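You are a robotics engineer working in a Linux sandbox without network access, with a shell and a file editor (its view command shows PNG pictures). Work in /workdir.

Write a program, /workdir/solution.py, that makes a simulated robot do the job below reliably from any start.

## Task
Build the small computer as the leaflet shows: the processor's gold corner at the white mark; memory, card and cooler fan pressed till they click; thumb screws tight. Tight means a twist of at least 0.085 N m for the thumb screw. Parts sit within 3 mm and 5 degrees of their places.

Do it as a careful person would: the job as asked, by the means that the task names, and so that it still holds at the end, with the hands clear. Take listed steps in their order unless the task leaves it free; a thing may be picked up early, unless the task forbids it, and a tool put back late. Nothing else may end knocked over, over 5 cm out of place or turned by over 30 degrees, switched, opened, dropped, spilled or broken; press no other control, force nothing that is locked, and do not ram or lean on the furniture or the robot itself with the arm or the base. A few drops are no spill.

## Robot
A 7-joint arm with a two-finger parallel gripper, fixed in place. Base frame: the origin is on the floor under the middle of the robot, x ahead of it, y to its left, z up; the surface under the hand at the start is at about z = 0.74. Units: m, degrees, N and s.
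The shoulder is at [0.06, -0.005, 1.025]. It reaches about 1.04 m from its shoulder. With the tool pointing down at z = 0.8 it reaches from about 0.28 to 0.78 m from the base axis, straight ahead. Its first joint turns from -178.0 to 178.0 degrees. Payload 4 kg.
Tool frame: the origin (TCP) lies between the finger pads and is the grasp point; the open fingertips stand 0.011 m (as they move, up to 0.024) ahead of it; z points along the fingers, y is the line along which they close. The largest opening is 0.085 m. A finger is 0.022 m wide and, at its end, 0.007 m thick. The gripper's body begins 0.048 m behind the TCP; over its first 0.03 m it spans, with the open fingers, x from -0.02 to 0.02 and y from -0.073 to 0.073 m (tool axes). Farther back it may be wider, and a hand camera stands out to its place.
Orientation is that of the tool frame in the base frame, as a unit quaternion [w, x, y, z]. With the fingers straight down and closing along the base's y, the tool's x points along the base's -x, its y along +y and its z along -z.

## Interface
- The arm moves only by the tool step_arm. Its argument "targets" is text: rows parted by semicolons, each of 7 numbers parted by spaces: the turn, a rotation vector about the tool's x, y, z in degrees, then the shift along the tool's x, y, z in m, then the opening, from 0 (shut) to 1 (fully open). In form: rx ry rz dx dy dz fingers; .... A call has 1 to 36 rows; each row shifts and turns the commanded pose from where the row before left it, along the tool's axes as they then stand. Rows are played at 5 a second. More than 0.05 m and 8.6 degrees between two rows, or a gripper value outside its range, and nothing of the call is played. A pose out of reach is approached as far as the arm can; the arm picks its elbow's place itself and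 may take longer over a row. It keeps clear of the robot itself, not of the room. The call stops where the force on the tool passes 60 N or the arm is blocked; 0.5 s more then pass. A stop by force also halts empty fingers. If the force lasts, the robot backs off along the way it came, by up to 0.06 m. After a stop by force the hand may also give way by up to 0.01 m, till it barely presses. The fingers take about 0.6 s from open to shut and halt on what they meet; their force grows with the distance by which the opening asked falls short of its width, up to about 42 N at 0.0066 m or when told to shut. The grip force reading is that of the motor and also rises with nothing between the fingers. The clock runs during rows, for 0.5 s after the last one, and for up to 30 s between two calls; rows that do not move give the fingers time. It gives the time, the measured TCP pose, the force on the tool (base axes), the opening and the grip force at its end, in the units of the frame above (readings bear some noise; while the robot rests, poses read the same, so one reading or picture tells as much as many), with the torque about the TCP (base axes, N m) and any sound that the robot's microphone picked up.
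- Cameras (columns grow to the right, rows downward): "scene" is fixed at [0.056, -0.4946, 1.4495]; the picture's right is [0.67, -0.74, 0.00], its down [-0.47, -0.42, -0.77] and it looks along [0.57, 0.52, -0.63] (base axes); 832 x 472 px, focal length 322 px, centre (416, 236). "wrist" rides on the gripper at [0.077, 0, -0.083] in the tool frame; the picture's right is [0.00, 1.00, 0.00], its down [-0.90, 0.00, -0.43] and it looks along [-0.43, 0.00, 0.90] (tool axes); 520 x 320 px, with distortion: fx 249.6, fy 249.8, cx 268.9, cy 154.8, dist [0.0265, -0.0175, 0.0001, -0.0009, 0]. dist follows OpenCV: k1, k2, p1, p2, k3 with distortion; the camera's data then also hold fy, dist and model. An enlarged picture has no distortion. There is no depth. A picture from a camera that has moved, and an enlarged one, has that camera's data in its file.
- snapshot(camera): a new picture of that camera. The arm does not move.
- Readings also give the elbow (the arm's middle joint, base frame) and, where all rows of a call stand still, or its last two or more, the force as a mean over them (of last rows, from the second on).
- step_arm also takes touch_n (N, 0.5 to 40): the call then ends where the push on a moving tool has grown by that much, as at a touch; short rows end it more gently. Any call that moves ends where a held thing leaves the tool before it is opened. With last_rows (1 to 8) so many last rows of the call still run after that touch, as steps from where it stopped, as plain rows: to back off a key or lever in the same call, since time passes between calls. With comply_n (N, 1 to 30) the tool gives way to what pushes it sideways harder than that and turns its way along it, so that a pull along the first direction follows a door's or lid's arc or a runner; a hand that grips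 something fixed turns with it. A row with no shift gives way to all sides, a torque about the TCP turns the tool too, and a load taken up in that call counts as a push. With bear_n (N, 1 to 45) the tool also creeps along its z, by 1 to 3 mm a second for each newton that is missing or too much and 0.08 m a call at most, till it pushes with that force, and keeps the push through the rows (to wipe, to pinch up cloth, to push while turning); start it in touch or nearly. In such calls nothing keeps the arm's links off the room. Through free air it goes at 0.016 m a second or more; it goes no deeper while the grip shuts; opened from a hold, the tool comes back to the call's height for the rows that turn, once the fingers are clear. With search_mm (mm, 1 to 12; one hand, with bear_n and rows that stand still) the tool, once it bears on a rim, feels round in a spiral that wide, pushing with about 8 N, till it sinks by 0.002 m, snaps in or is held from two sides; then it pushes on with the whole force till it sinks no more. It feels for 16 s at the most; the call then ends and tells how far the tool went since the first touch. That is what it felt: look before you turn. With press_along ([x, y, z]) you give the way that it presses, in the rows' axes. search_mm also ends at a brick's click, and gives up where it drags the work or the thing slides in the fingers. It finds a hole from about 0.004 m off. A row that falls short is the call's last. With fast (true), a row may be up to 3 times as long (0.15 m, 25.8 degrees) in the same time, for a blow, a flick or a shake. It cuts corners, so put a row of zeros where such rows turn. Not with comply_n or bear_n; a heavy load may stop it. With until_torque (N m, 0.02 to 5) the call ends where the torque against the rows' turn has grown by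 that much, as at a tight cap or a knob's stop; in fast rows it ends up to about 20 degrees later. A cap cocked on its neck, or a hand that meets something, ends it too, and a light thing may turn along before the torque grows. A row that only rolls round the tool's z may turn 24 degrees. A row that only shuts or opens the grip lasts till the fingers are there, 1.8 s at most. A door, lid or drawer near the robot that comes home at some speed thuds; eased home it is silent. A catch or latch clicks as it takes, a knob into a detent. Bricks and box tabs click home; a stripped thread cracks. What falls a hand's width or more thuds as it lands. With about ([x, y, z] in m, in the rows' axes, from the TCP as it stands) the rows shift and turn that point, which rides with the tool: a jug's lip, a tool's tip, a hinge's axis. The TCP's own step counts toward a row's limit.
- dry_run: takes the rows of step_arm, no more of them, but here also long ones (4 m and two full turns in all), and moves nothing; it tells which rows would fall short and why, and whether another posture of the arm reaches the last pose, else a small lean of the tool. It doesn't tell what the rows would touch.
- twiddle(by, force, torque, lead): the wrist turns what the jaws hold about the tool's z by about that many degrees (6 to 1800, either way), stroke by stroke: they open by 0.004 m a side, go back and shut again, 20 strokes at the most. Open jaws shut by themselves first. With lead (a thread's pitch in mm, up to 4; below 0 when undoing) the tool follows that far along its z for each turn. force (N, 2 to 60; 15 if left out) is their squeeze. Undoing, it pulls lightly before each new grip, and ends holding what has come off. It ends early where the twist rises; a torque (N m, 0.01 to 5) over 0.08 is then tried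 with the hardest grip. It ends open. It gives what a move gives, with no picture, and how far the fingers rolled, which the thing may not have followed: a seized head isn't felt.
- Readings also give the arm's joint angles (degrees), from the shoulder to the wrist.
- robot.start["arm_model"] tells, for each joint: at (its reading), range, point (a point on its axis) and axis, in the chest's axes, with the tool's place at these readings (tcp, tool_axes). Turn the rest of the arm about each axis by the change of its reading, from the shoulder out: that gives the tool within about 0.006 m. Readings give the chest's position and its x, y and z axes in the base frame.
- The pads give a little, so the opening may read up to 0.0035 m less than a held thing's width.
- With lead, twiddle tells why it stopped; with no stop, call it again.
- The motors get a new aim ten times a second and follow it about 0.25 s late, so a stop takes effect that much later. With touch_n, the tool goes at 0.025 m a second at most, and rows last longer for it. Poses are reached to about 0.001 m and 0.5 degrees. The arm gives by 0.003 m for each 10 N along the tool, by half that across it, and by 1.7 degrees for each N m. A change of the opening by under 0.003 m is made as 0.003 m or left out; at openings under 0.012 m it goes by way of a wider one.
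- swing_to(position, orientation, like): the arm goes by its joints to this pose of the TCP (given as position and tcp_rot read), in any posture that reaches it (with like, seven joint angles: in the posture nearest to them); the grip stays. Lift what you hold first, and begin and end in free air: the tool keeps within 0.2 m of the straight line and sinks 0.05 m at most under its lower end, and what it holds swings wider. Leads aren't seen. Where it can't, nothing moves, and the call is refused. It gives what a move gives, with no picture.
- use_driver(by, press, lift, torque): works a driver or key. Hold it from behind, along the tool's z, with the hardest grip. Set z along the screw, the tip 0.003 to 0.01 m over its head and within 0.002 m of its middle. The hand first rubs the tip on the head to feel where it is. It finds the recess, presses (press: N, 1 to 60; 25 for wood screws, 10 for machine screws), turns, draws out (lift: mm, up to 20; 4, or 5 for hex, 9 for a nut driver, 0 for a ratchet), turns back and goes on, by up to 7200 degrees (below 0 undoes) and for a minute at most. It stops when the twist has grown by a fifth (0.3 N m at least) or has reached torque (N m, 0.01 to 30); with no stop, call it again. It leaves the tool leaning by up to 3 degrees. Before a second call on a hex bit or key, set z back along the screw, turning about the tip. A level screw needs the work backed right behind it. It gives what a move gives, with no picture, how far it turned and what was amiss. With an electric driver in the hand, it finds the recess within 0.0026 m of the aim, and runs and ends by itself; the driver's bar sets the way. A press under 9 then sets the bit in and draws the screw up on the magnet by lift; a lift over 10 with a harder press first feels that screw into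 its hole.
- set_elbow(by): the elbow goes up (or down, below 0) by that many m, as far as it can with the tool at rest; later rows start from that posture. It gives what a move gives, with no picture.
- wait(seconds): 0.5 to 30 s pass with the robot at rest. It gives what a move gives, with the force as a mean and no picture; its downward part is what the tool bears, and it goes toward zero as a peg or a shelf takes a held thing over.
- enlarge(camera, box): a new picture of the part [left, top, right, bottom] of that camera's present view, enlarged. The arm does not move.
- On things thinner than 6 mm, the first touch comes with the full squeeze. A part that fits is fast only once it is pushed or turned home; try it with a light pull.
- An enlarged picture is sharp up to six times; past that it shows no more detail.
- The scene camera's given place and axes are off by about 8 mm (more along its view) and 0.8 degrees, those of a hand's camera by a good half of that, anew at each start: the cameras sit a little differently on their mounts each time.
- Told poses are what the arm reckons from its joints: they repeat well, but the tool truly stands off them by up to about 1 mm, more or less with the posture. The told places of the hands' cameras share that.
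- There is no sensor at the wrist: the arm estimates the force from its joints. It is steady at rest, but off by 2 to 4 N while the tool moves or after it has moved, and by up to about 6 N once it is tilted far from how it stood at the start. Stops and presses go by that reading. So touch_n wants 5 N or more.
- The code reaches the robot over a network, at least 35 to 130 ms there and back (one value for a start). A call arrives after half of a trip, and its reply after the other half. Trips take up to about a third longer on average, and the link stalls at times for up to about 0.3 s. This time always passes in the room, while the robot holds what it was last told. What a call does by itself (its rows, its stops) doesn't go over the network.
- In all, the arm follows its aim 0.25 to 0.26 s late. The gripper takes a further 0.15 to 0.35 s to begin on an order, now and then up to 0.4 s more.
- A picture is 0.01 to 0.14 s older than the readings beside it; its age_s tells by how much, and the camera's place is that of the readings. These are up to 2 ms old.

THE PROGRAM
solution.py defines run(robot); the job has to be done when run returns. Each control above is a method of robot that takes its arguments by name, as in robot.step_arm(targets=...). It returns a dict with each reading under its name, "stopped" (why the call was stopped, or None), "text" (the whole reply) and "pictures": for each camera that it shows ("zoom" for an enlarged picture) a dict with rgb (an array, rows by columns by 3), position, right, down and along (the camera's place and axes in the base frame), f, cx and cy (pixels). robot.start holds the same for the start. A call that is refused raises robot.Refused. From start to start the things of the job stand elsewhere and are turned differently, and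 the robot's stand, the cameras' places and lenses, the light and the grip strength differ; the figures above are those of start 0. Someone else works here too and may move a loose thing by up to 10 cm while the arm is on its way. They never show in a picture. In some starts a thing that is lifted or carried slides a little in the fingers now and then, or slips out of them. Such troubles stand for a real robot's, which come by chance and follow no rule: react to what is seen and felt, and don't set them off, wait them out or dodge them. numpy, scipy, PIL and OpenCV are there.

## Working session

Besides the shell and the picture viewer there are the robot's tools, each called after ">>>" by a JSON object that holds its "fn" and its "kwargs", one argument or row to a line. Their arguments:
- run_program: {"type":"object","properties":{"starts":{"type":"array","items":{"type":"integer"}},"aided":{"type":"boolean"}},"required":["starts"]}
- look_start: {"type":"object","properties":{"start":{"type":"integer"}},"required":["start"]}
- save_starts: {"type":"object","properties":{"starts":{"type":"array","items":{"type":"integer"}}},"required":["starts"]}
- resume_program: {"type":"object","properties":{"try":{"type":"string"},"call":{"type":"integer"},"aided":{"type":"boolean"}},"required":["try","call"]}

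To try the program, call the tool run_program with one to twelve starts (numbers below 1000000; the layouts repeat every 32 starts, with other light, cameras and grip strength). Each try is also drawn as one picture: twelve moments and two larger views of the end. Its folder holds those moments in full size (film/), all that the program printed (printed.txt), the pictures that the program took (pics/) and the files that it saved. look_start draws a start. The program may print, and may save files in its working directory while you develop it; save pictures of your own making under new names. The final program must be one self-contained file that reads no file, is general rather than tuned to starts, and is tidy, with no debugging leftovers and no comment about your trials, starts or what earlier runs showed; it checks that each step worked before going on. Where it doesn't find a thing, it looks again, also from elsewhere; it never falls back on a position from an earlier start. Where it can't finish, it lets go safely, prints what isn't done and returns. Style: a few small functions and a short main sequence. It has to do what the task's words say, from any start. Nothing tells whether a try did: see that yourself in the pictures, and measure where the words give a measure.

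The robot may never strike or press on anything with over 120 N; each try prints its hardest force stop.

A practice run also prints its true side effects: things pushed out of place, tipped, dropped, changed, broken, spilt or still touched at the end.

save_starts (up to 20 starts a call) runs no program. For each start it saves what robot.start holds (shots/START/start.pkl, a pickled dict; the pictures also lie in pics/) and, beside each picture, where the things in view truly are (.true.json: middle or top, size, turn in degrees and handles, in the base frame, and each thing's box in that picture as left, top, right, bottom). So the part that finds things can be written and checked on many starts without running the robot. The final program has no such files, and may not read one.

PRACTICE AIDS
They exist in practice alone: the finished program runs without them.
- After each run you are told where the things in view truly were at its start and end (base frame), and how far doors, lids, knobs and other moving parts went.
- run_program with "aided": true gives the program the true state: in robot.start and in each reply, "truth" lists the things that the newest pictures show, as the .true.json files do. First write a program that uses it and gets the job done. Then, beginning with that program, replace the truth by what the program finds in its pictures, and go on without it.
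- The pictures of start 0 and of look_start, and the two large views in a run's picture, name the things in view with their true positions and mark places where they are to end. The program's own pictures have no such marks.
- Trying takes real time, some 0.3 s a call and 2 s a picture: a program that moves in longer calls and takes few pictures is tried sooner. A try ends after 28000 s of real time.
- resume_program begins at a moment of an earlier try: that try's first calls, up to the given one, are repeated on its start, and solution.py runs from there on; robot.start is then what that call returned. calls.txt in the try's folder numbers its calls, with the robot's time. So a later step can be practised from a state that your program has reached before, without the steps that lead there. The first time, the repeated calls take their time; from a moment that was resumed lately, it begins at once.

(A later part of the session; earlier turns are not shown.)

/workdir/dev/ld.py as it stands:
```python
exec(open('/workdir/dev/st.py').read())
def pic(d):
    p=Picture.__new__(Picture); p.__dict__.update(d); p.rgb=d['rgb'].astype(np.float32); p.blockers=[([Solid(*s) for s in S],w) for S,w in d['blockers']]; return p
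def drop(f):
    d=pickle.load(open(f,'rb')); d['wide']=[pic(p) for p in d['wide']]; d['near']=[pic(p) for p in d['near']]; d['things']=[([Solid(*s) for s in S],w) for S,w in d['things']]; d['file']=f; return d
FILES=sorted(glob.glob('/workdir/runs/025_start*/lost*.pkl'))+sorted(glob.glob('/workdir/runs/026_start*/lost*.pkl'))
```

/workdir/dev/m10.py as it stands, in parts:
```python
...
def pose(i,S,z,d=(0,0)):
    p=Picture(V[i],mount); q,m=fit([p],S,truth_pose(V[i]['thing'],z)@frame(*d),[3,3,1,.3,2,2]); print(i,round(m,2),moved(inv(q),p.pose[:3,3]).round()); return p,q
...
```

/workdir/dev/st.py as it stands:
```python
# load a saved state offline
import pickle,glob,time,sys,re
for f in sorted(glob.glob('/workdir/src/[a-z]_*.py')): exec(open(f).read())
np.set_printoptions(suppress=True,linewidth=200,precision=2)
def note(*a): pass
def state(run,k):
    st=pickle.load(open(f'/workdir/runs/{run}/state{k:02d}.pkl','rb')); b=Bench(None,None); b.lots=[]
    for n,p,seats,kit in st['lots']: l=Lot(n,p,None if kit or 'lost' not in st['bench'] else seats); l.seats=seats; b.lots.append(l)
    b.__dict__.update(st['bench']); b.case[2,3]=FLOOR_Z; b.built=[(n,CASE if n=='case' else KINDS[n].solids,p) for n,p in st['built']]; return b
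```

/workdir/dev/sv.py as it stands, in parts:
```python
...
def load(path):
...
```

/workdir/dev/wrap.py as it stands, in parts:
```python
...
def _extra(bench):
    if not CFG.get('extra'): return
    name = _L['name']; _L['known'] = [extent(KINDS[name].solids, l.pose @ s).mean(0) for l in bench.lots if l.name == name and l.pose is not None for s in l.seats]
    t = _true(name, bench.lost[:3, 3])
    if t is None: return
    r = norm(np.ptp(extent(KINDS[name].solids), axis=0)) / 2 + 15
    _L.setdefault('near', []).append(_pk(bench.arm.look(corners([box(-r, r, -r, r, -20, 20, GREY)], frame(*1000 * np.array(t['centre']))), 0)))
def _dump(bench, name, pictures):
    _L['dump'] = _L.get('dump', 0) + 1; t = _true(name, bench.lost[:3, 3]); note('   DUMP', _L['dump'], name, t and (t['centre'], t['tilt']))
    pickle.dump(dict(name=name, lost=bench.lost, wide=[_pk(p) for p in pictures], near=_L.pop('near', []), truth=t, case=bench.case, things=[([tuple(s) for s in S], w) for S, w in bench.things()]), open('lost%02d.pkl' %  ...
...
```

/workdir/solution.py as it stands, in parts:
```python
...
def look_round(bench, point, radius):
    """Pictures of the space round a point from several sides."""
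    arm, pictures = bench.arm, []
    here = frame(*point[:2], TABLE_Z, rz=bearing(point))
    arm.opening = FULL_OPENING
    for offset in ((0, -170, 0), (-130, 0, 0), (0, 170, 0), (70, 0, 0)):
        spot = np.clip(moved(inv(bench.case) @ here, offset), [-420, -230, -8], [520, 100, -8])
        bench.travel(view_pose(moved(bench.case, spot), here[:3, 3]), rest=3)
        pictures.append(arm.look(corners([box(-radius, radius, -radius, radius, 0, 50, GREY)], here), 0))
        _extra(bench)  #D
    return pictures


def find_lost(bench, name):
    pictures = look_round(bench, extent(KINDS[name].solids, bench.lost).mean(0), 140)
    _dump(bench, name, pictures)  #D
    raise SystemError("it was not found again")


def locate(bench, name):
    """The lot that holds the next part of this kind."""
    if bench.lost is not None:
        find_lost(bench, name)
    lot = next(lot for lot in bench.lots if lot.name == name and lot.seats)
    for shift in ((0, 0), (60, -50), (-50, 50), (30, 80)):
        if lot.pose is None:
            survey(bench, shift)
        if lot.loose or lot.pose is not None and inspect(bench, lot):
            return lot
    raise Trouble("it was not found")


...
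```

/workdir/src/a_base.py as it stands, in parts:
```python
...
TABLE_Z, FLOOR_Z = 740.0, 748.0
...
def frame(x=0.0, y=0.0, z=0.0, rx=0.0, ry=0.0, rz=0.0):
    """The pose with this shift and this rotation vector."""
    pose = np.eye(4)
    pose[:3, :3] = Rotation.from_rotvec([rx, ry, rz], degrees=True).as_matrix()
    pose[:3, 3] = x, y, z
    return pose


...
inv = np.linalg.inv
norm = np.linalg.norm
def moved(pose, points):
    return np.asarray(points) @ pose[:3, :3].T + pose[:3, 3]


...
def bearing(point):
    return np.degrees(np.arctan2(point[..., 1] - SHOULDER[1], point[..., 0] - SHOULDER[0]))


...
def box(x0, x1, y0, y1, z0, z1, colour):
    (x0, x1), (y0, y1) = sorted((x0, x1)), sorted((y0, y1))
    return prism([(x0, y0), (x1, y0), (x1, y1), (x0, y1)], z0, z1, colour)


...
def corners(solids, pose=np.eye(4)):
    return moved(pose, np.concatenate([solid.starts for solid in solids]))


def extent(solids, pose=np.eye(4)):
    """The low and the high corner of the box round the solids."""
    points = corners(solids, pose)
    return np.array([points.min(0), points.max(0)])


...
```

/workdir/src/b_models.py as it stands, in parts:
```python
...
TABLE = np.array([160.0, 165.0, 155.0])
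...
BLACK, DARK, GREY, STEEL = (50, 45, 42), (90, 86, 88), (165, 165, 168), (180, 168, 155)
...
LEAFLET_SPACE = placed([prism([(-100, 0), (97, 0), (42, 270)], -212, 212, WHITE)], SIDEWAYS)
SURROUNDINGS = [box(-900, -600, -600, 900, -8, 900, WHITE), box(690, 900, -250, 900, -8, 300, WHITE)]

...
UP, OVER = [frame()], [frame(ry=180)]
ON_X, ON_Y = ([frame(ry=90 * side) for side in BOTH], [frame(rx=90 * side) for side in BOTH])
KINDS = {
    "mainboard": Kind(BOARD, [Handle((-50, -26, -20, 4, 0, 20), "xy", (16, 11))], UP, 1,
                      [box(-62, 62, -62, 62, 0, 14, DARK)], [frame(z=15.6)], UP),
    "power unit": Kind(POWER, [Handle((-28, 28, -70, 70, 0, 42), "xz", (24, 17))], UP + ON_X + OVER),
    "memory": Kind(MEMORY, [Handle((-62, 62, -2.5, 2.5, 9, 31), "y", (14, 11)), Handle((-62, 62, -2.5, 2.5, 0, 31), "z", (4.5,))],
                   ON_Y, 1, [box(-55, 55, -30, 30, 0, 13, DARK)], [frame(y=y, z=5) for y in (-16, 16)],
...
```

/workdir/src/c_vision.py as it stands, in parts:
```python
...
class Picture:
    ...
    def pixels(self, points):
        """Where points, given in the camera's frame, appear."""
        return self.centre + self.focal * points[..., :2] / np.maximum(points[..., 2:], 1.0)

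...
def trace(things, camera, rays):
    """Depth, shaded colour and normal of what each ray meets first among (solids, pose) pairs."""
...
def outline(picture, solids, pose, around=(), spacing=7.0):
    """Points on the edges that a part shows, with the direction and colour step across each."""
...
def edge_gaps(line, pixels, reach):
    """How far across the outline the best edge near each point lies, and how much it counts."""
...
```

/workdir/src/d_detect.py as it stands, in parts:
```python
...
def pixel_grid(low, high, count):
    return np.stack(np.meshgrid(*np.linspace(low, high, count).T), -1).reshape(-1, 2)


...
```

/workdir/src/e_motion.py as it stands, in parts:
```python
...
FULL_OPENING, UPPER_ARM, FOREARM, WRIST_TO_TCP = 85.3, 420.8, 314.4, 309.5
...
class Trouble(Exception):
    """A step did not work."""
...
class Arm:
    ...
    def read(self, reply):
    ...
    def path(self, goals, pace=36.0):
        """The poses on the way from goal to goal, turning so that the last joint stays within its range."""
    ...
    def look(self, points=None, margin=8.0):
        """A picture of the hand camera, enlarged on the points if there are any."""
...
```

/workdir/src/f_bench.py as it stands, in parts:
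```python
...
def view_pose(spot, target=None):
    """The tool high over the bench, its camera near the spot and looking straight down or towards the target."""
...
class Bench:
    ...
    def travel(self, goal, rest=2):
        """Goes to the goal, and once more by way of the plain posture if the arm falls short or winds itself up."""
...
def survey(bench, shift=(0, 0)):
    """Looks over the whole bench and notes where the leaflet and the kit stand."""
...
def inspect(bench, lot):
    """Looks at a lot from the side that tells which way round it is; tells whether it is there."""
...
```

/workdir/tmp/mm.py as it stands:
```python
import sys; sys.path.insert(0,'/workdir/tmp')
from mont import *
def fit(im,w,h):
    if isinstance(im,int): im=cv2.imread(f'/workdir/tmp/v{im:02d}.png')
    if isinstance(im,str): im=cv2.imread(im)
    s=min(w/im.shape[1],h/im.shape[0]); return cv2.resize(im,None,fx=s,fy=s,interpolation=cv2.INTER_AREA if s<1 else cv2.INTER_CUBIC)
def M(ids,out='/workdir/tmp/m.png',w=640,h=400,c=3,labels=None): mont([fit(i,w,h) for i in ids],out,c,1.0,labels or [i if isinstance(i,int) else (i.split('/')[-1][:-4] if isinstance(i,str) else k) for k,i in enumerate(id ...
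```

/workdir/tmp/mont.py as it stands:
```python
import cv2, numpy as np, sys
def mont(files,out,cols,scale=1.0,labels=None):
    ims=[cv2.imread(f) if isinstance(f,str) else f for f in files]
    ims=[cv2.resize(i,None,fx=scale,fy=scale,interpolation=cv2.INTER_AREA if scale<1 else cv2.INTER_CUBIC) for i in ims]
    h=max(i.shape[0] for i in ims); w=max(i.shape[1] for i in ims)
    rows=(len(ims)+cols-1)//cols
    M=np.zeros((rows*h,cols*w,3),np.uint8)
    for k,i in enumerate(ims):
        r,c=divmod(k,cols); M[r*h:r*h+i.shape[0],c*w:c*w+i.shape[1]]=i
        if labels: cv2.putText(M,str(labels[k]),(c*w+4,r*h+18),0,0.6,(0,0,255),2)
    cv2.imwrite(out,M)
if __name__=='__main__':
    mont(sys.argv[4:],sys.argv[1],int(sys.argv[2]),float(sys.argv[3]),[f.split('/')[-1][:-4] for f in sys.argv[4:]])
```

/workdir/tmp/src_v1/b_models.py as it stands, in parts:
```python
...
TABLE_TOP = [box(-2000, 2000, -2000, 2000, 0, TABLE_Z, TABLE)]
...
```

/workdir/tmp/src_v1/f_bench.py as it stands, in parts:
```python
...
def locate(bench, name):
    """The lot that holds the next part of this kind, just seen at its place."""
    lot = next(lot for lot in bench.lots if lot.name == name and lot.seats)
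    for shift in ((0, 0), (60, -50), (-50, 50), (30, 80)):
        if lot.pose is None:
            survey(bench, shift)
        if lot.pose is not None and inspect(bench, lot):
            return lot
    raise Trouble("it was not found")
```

View /workdir/tmp/m.png

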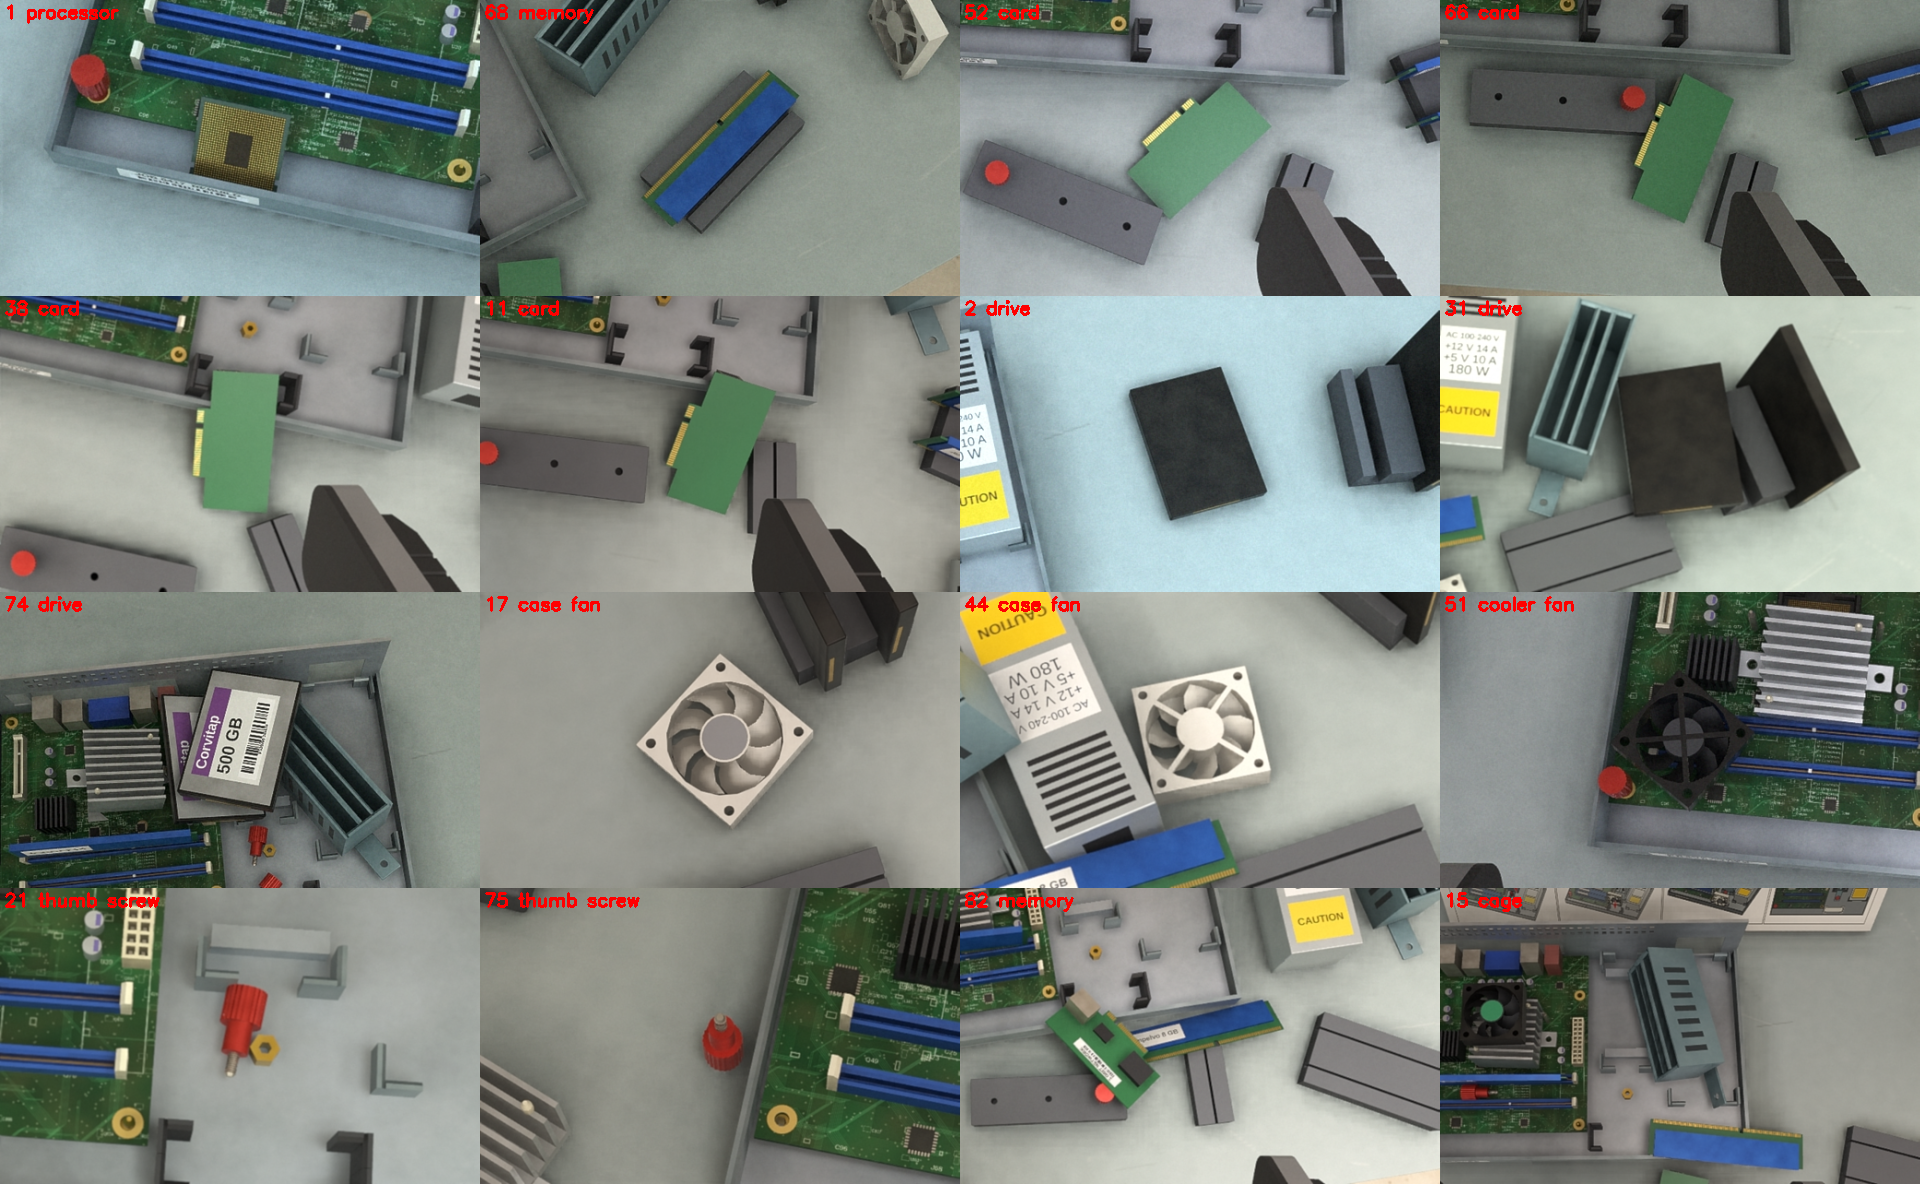

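```bash
cd /workdir && cat > src/g_lost.py <<'EOF'
# ---------------------------------------------------------------- finding a part that fell

Skin = namedtuple("Skin", "points normals shades palette")


@lru_cache(None)
def skin_of(name):
    """Some 200 points, evenly spread over the outside of a part, with their normals and colours."""
    solids, found = KINDS[name].solids, []
    middle, size = extent(solids).mean(0), np.ptp(extent(solids), axis=0).max()
    rays = np.c_[pixel_grid([-size / 2e5] * 2, [size / 2e5] * 2, 90), np.ones(8100)]
    for side in UP + OVER + ON_X + ON_Y:
        camera = frame(*middle) @ side @ frame(z=-1e5)
        depth, colour, normal = trace([(solids, frame())], camera, rays)
        hit = normal @ camera[:3, 2] < -0.7
        found.append(np.c_[moved(camera, rays[hit] * depth[hit, None]), normal[hit], colour[hit] / (0.7 + 0.3 * normal[hit, 2:])])
    found = np.concatenate(found)
    found = found[(np.arange(200) * 0.618034 % 1 * len(found)).astype(int)]
    palette, shades = np.unique(found[:, 6:].round(), axis=0, return_inverse=True)
    return Skin(found[:, :3].astype(np.float32), found[:, 3:6].astype(np.float32), shades.ravel(), palette)


def unlikeness(seen, colour):
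    """From 0 for the same colour, perhaps in other light, to 1 for another one."""
    step = seen - np.log(np.asarray(colour, np.float32) + 20)
    light = step.mean(-1)
    return 1 - np.exp(-((step - light[..., None]) ** 2).sum(-1) / HUE ** 2 - (light / LIGHT) ** 2)


HUE, LIGHT = 0.25, 0.55


class Clues:
    """For each colour of a part, where a picture shows it rather than what is known to be there."""

    def __init__(self, picture, skin, things):
        self.picture, self.skin = picture, skin
        size = np.array(picture.rgb.shape[1::-1]) // 2
        rays = picture.rays(np.stack(np.meshgrid(*map(np.arange, size)), -1).reshape(-1, 2) * 2 + 0.5)
        depth, colour, _ = trace(things, picture.pose, rays)
        clear = trace(picture.blockers, picture.pose, rays)[0] == np.inf
        seen = np.log(cv2.resize(picture.rgb[:2 * size[1], :2 * size[0]], size, interpolation=cv2.INTER_AREA) + 20)
        seen -= np.median((seen.reshape(-1, 3) - np.log(colour + 20))[clear], 0).astype(np.float32)
        colour, clear = colour.reshape(seen.shape), cv2.erode(clear.reshape(size[::-1]).astype(np.uint8), None, iterations=2)
        known = np.min([unlikeness(seen, np.roll(colour, shift, (0, 1))) for shift in product((-1, 0, 1), repeat=2)], 0)
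        self.gains = [np.pad(clear * (known - unlikeness(seen, 0.9 * shade)), 1).astype(np.float32) for shade in skin.palette]
        self.depth = np.pad(cv2.dilate(np.minimum(depth, 1e4).reshape(size[::-1]), None), 1)

    def blur(self, width):
        self.maps = np.array([cv2.GaussianBlur(gain, (0, 0), max(width * self.picture.focal / 700, 0.3)) for gain in self.gains])

    def scores(self, poses, count):
        """How much better the picture is explained with the part in each of these poses, by so many of its points."""
        views = (inv(self.picture.pose) @ poses).astype(np.float32)
        turned = views[:, :3, :3].reshape(-1, 3)
        points = (turned @ self.skin.points[:count].T).reshape(len(poses), 3, -1) + views[:, :3, 3:]
        facing = -((turned @ self.skin.normals[:count].T).reshape(points.shape) * points).sum(1) / points[:, 2]
        u, v = (np.clip(points[:, k] / points[:, 2] * (self.picture.focal / 2) + (self.picture.centre[k] / 2 + 1.25), 0, side - 1).astype(int)
                for k, side in enumerate(self.depth.shape[::-1]))
        shows = (facing > 0) & (points[:, 2] < self.depth[v, u] + 4)
        return (self.maps[self.skin.shades[:count], v, u] * facing * shows).mean(1)


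class Ground:
    """The height of what is known to stand on the table, round a point."""

    def __init__(self, things, point, radius):
        self.low, side = point[:2] - radius, int(radius)
        rays = np.c_[pixel_grid([-radius / 1e6] * 2, [radius / 1e6] * 2, side) * [1, -1], np.ones(side ** 2)]
        height = np.maximum(1e6 - trace(things, frame(*point[:2], 1e6, rx=180), rays)[0], TABLE_Z).reshape(side, side)
        self.under, self.over = cv2.erode(height, None), cv2.dilate(height, None, iterations=2)

    def settled(self, poses, points):
        """The poses, raised or lowered so that the points neither sink into the ground nor float over it."""
        spots = poses[:, :3, :3] @ points.T + poses[:, :3, 3:]
        u, v = (np.clip((spots[:, k] - self.low[k]) / 2, 0, len(self.under) - 1).astype(int) for k in (0, 1))
        poses[:, 2, 3] += np.clip(0, (self.under[v, u] - spots[:, 2]).max(1) - 2, (self.over[v, u] - spots[:, 2]).max(1) + 2)
        return poses


def varied(poses, middle, shifts, turns):
    """The poses, each shifted and turned about the part's middle."""
    turns = Rotation.from_rotvec(turns, degrees=True).as_matrix() @ poses[:, :3, :3]
    poses = poses.copy()
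    poses[:, :3, 3] += (poses[:, :3, :3] - turns) @ middle + shifts
    poses[:, :3, :3] = turns
    return poses


def likely_poses(name, pictures, things, point, radius):
    """The poses round a point in which a part explains most of what the known things leave unexplained."""
    skin, solids, random = skin_of(name), KINDS[name].solids, np.random.default_rng(0)
    middle, size = extent(solids).mean(0), norm(np.ptp(extent(solids), axis=0))
    clues, ground = [Clues(picture, skin, things) for picture in pictures], Ground(things, point, radius + size)
    feet = np.r_[skin.points[:40], corners(solids)[np.unique((random.normal(size=(200, 3)) @ corners(solids).T).argmax(1))]]

    def rate(poses, count):
        return np.concatenate([sum(clue.scores(ground.settled(some, feet), count) for clue in clues)
                               for some in np.array_split(poses, 1 + len(poses) // 1000)])

    def climb(poses, widths):
        for width in widths:
            for clue in clues:
                clue.blur(width * size / 2)
            steps = random.normal(size=(len(poses) * 24, 6)) * width * random.choice([0.4, 1, 2], (len(poses) * 24, 1))
            steps[::24] = 0
            tries = varied(np.repeat(poses, 24, 0), middle, steps[:, :3] * size / 2, steps[:, 3:] * 90)
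            scores = rate(tries, 60 if width > 0.1 else 200).reshape(-1, 24)
            poses = tries[24 * np.arange(len(poses)) + scores.argmax(1)]
            order = np.argsort(-scores.max(1))[:max(int(0.8 * len(poses)), 40)]
            poses, scores = poses[order], scores.max(1)[order]
        return poses, scores

    count = 60000
    axes = np.tile(np.eye(4), (24, 1, 1))
    axes[:, :3, :3] = Rotation.create_group("O").as_matrix()
    poses = axes[random.integers(24, size=count)] @ frame(*-middle)
    poses = varied(poses, middle, 0, random.normal(size=(count, 3)) * random.choice([2, 25], (count, 1)))
    poses = varied(poses, middle, np.c_[point[:2] + random.uniform(-radius, radius, (count, 2)), np.full(count, TABLE_Z)],
                   random.uniform(-180, 180, (count, 1)) * [0, 0, 1])
    for clue in clues:
        clue.blur(size / 10)
    poses, scores = climb(poses[np.argsort(-rate(poses, 40))[:400]], np.geomspace(0.2, 0.04, 12))
    poses = (poses[:1, None] @ frame(*middle) @ axes @ frame(*-middle)).reshape(-1, 4, 4).tolist() * 3 + poses.tolist()
    return climb(np.array(poses), np.geomspace(0.12, 0.01, 14))


def look_round(bench, point, radius):
    """Pictures of the space round a point from several sides."""
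    arm, pictures = bench.arm, []
    here = frame(*point[:2], TABLE_Z, rz=bearing(point))
    arm.opening = FULL_OPENING
    for offset in ((0, -170, 0), (-130, 0, 0), (0, 170, 0), (70, 0, 0)):
        spot = np.clip(moved(inv(bench.case) @ here, offset), [-420, -230, -8], [520, 100, -8])
        bench.travel(view_pose(moved(bench.case, spot), here[:3, 3]), rest=3)
        pictures.append(arm.look(corners([box(-radius, radius, -radius, radius, 0, 50, GREY)], here), 0))
        _extra(bench)  #D
    return pictures


def find_lost(bench, name):
    pictures = look_round(bench, extent(KINDS[name].solids, bench.lost).mean(0), 140)
    _dump(bench, name, pictures)  #D
    raise SystemError("it was not found again")


def locate(bench, name):
    """The lot that holds the next part of this kind."""
    if bench.lost is not None:
        find_lost(bench, name)
    lot = next(lot for lot in bench.lots if lot.name == name and lot.seats)
    for shift in ((0, 0), (60, -50), (-50, 50), (30, 80)):
        if lot.pose is None:
            survey(bench, shift)
        if lot.loose or lot.pose is not None and inspect(bench, lot):
            return lot
    raise Trouble("it was not found")


EOF
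cat > dev/lf.py <<'EOF'
# run the finder on saved drops, sequentially per run (earlier found parts become known things)
exec(open('/workdir/dev/ld.py').read())
import os,multiprocessing as mp
cv2.setNumThreads(1)
def draw(p,solids,pose,around=()):
    l=outline(p,solids,pose,around,4); im=p.rgb[...,::-1].astype(np.uint8).copy()
    if len(l.points):
        uv=p.pixels(moved(inv(p.pose)@pose,l.points)); g,w=edge_gaps(l,uv,1.2)
        for u,k in zip(uv,w): cv2.circle(im,(int(u[0]*16),int(u[1]*16)),14,(0,255,0) if k>.4 else (255,0,255),-1,cv2.LINE_AA,4)
    return im
def known_before(i):
    run=os.path.dirname(FILES[i]); out=[]
    if '025' in run: return out
    for j in range(i):
        if os.path.dirname(FILES[j])==run and os.path.exists(f'/workdir/tmp/lf/gt{j}.pkl'):
            n,p=pickle.load(open(f'/workdir/tmp/lf/gt{j}.pkl','rb')); out.append((KINDS[n].solids,p))
    return out
def err(d,pose):
    t=d['truth']; c=moved(pose,extent(KINDS[d['name']].solids).mean(0))
    return norm(c-1000*np.array(t['centre'])), np.degrees(np.arccos(np.clip(pose[2,2],-1,1)))-t['tilt']
EOF
mkdir -p tmp/lf; python - <<'EOF' 2>&1 | cut -c1-170
exec(open('dev/lf.py').read())
for i in (0,1,2,3,4,5,6,7,8,9,11,12):
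    d=drop(FILES[i]); t=time.time(); S=KINDS[d['name']].solids
    poses,sc=likely_poses(d['name'],d['wide'],d['things'][:-1],extent(S,d['lost']).mean(0),170)
    print(i,d['name'],'%.1fs'%(time.time()-t),sc[[0,1,5,20,39]],np.array(err(d,poses[0])))
EOF
```

```text
0 memory 8.4s [0. 0. 0. 0. 0.] [268.51 -33.53]
1 processor 7.0s [0.01 0.01 0.01 0.01 0.  ] [187.73 -21.62]
2 drive 7.8s [1.39 1.39 1.39 1.39 1.37] [3.77 0.46]
3 cooler fan 6.7s [0.81 0.81 0.81 0.79 0.77] [1.92 1.03]
4 card 7.6s [0.01 0.01 0.01 0.   0.  ] [241.44  14.84]
5 cage 8.0s [0.21 0.19 0.18 0.18 0.16] [13.54 30.4 ]
6 thumb screw 7.0s [0. 0. 0. 0. 0.] [ 190.94 -126.36]
7 thumb screw 6.6s [0.54 0.54 0.54 0.53 0.51] [1.94 1.97]
8 processor 6.7s [0.37 0.36 0.35 0.31 0.28] [ 1.98 33.82]
9 heatsink 7.0s [0.57 0.52 0.51 0.5  0.46] [ 15.45 171.74]
11 card 6.8s [0.12 0.12 0.11 0.09 0.06] [201.9   45.86]
12 memory 7.3s [0. 0. 0. 0. 0.] [233.  117.3]
```

```bash
cd /workdir && cat > dev/gm.py <<'EOF'
exec(open('/workdir/dev/lf.py').read()); exec(open('/workdir/tmp/mm.py').read().replace('def fit(','def fit_(').replace('[fit(i','[fit_(i'))
def gm(ids,k=1):
    ims=[];lab=[]
    for i in ids:
        d=drop(FILES[i]); sk=skin_of(d['name']); c=Clues(d['wide'][k],sk,d['things'][:-1]+known_before(i))
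        g=np.max(c.gains,0); im=np.dstack([np.clip(-g,0,1),np.clip(g,0,1),np.clip(g,0,1)])*255
        ims+=[d['wide'][k].rgb[...,::-1].astype(np.uint8),im.astype(np.uint8)]; lab+=['%d %s'%(i,d['name']),'']
    M(ims,w=480,h=296,c=4,labels=lab)
EOF
python - <<'EOF' 2>&1 | cut -c1-170
exec(open('dev/gm.py').read())
gm((0,1,4,5,6,9,11,14,17,12))
EOF
```

```text
(no output)
```

View /workdir/tmp/m.png

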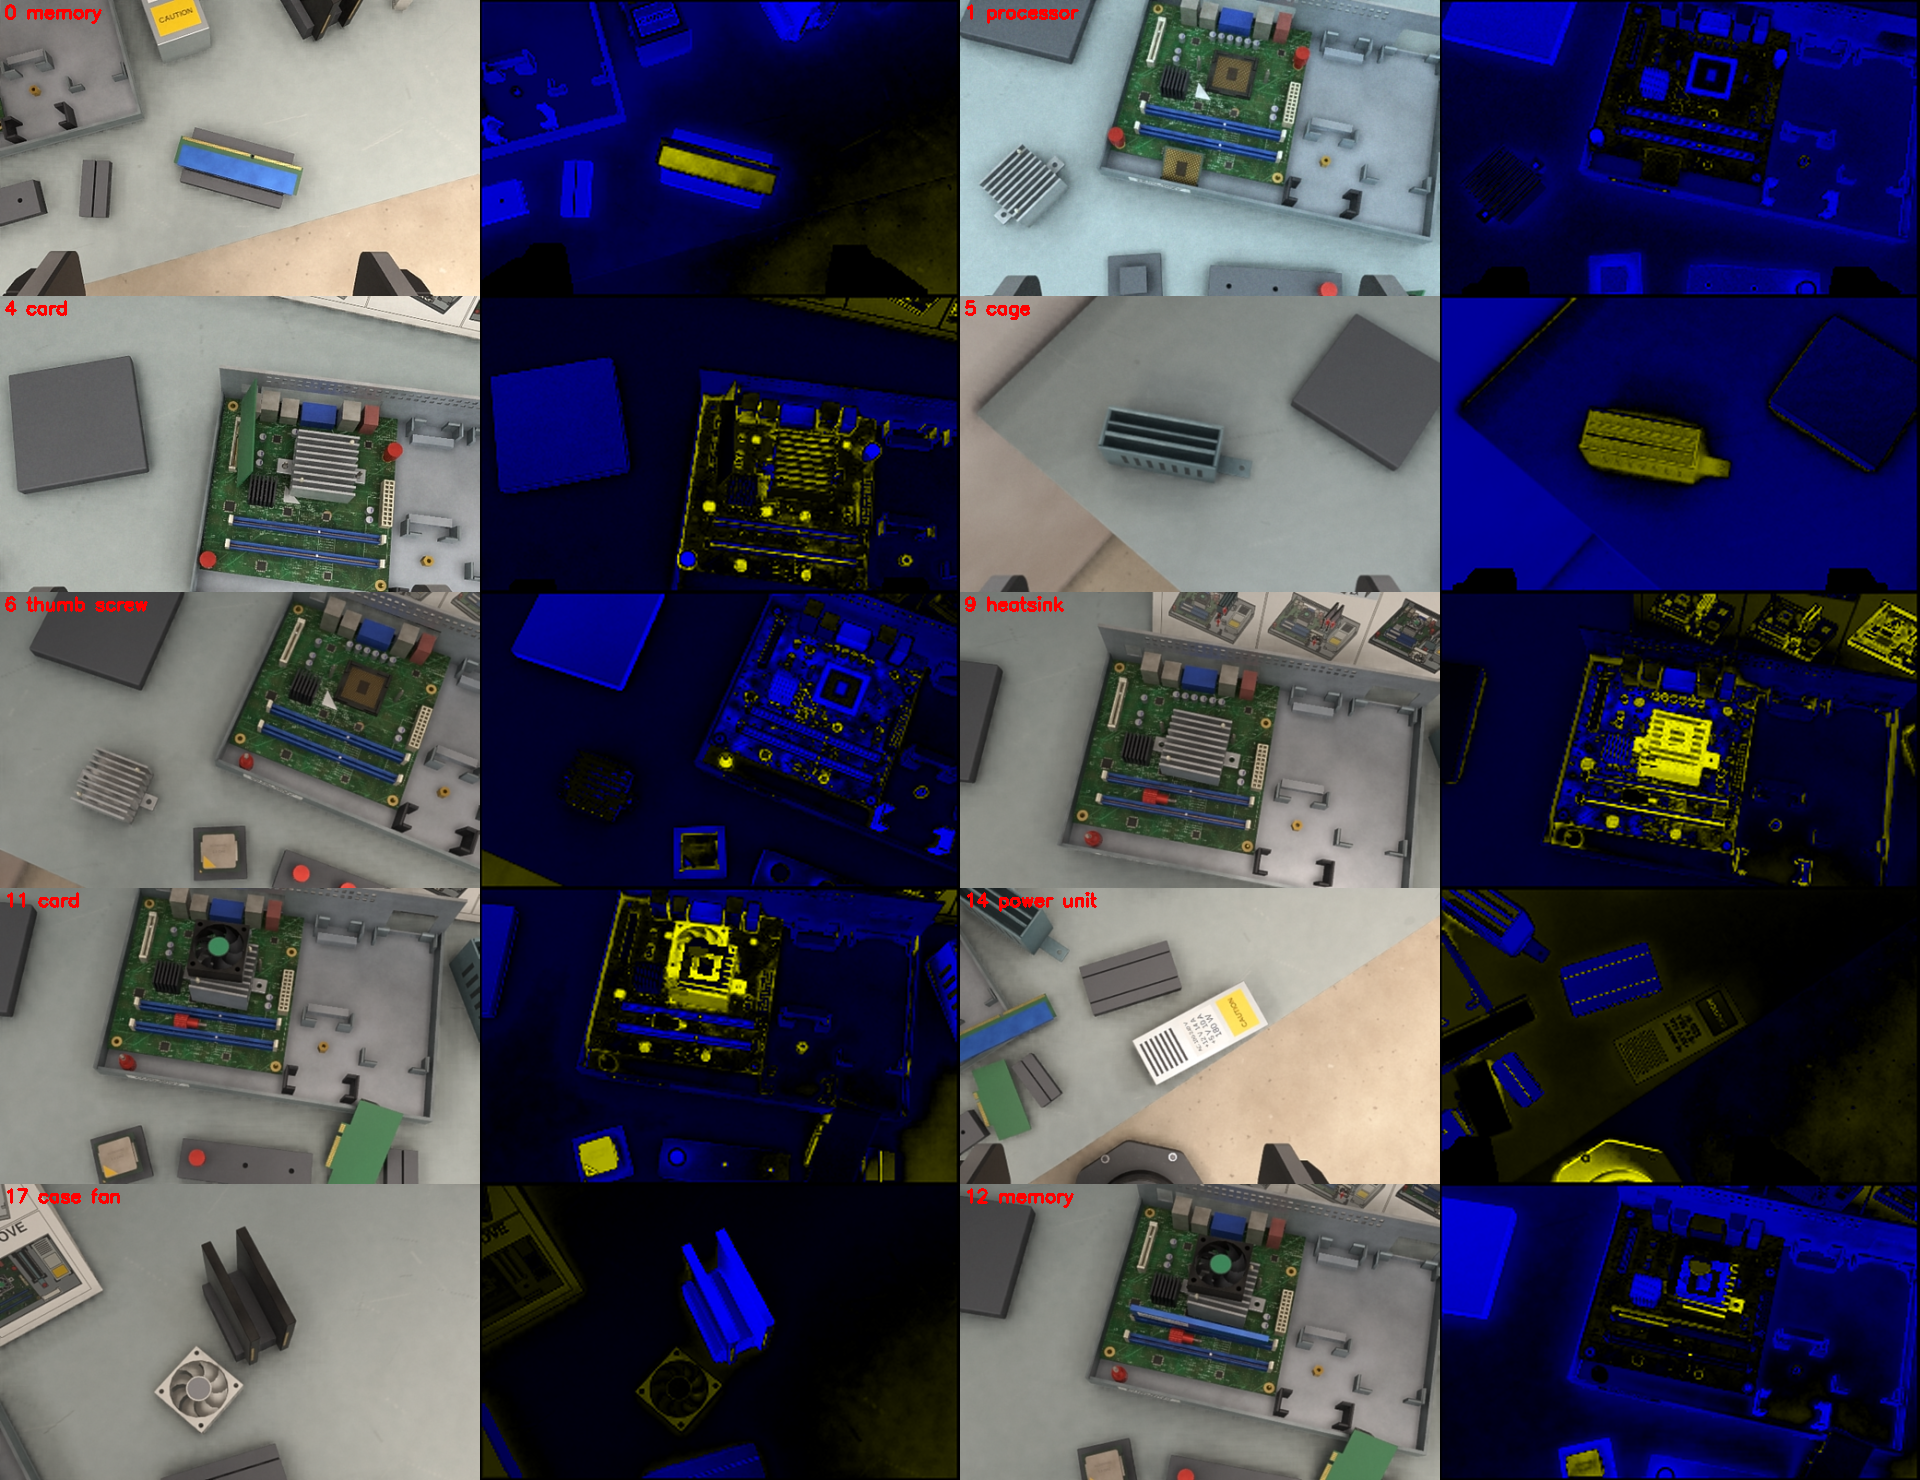

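```bash
cd /workdir && python - <<'EOF'
import re
s=open('src/g_lost.py').read()
a=s.index('def unlikeness'); b=s.index('    def blur(self')
new='''HUES = np.array([[1 / 3, 1 / 3, 1 / 3], [1, -1, 0], [0.5, 0.5, -1]], np.float32).T


def shade_of(rgb):
    """Brightness and two measures of hue, in a scale where a change of light is a shift."""
    return np.log(np.asarray(rgb, np.float32) + 20) @ HUES


def likelihood(seen, usual, spread):
    return 1 / spread.prod(-1) / (1 + (((seen - usual) / spread) ** 2).sum(-1) / 5) ** 4


def leeway(shade):
    return np.r_[0.3, [0.04 + 0.2 * norm(shade[1:])] * 2]


class Clues:
    """For each colour of a part, where a picture shows it rather than what is known to be there."""

    def __init__(self, picture, skin, things):
        self.picture, self.skin = picture, skin
        size = np.array(picture.rgb.shape[1::-1]) // 2
        rays = picture.rays(np.stack(np.meshgrid(*map(np.arange, size)), -1).reshape(-1, 2) * 2 + 0.5)
        depth, colour, _ = trace(things, picture.pose, rays)
        clear = (trace(picture.blockers, picture.pose, rays)[0] > depth).reshape(size[::-1]).astype(np.uint8)
        seen = shade_of(cv2.resize(picture.rgb[:2 * size[1], :2 * size[0]], size, interpolation=cv2.INTER_AREA))
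        usual, clear = shade_of(colour).reshape(seen.shape), cv2.erode(clear, None, iterations=2) > 0
        seen -= np.median((seen - usual)[clear], 0)
        spread, surfaces = np.zeros(seen.shape), (colour.round() @ [1, 500, 250000]).reshape(clear.shape)
        for surface in np.unique(surfaces):
            these = surfaces == surface
            shade = usual[these][0]
            misses = seen[these & clear] - shade
            misses = np.r_[misses[norm(misses / leeway(shade), axis=1) < 3], np.outer([-1, 0, 1] * 10, leeway(shade))]
            usual[these] += np.median(misses, 0)
            spread[these] = 1.5 * np.median(abs(misses - np.median(misses, 0)), 0) + [0.03, 0.01, 0.01]
        known = 20 + np.max([likelihood(seen, np.roll(usual, shift, (0, 1)), np.roll(spread, shift, (0, 1)))
                            for shift in product((-1, 0, 1), repeat=2)], 0)
        self.gains = [np.pad(clear * np.log(FLOOR + likelihood(seen, shade, leeway(shade)) / known), 1).astype(np.float32)
                      for shade in shade_of(0.9 * skin.palette)]
        self.depth = np.pad(cv2.dilate(np.minimum(depth, 1e4).reshape(size[::-1]), None), 1)

'''
s=s[:a]+'FLOOR = 0.4\n'+new+s[b:]
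open('src/g_lost.py','w').write(s)
s=open('src/b_models.py').read()
s=s.replace('SURROUNDINGS = [','TABLE_TOP = [box(-620, 700, -250, 500, -40, -8, TABLE)]\nSURROUNDINGS = [')
open('src/b_models.py','w').write(s)
s=open('dev/ld.py').read()
s=s.replace("d['file']=f;","d['file']=f; d['known']=d['things'][:-1]+[(TABLE_TOP,d['case'])]\n    for p in d['wide']+d['near']: p.blockers.append(d['things'][-1])\n   ")
open('dev/ld.py','w').write(s)
s=open('dev/gm.py').read()
s=s.replace("d['things'][:-1]","d['known']").replace("g=np.max(c.gains,0)","g=np.max(c.gains,0)/2")
open('dev/gm.py','w').write(s)
EOF
python - <<'EOF' 2>&1 | cut -c1-170
exec(open('dev/gm.py').read())
gm((0,1,4,5,6,9,11,14,17,12))
EOF
```

```text
(no output)
```

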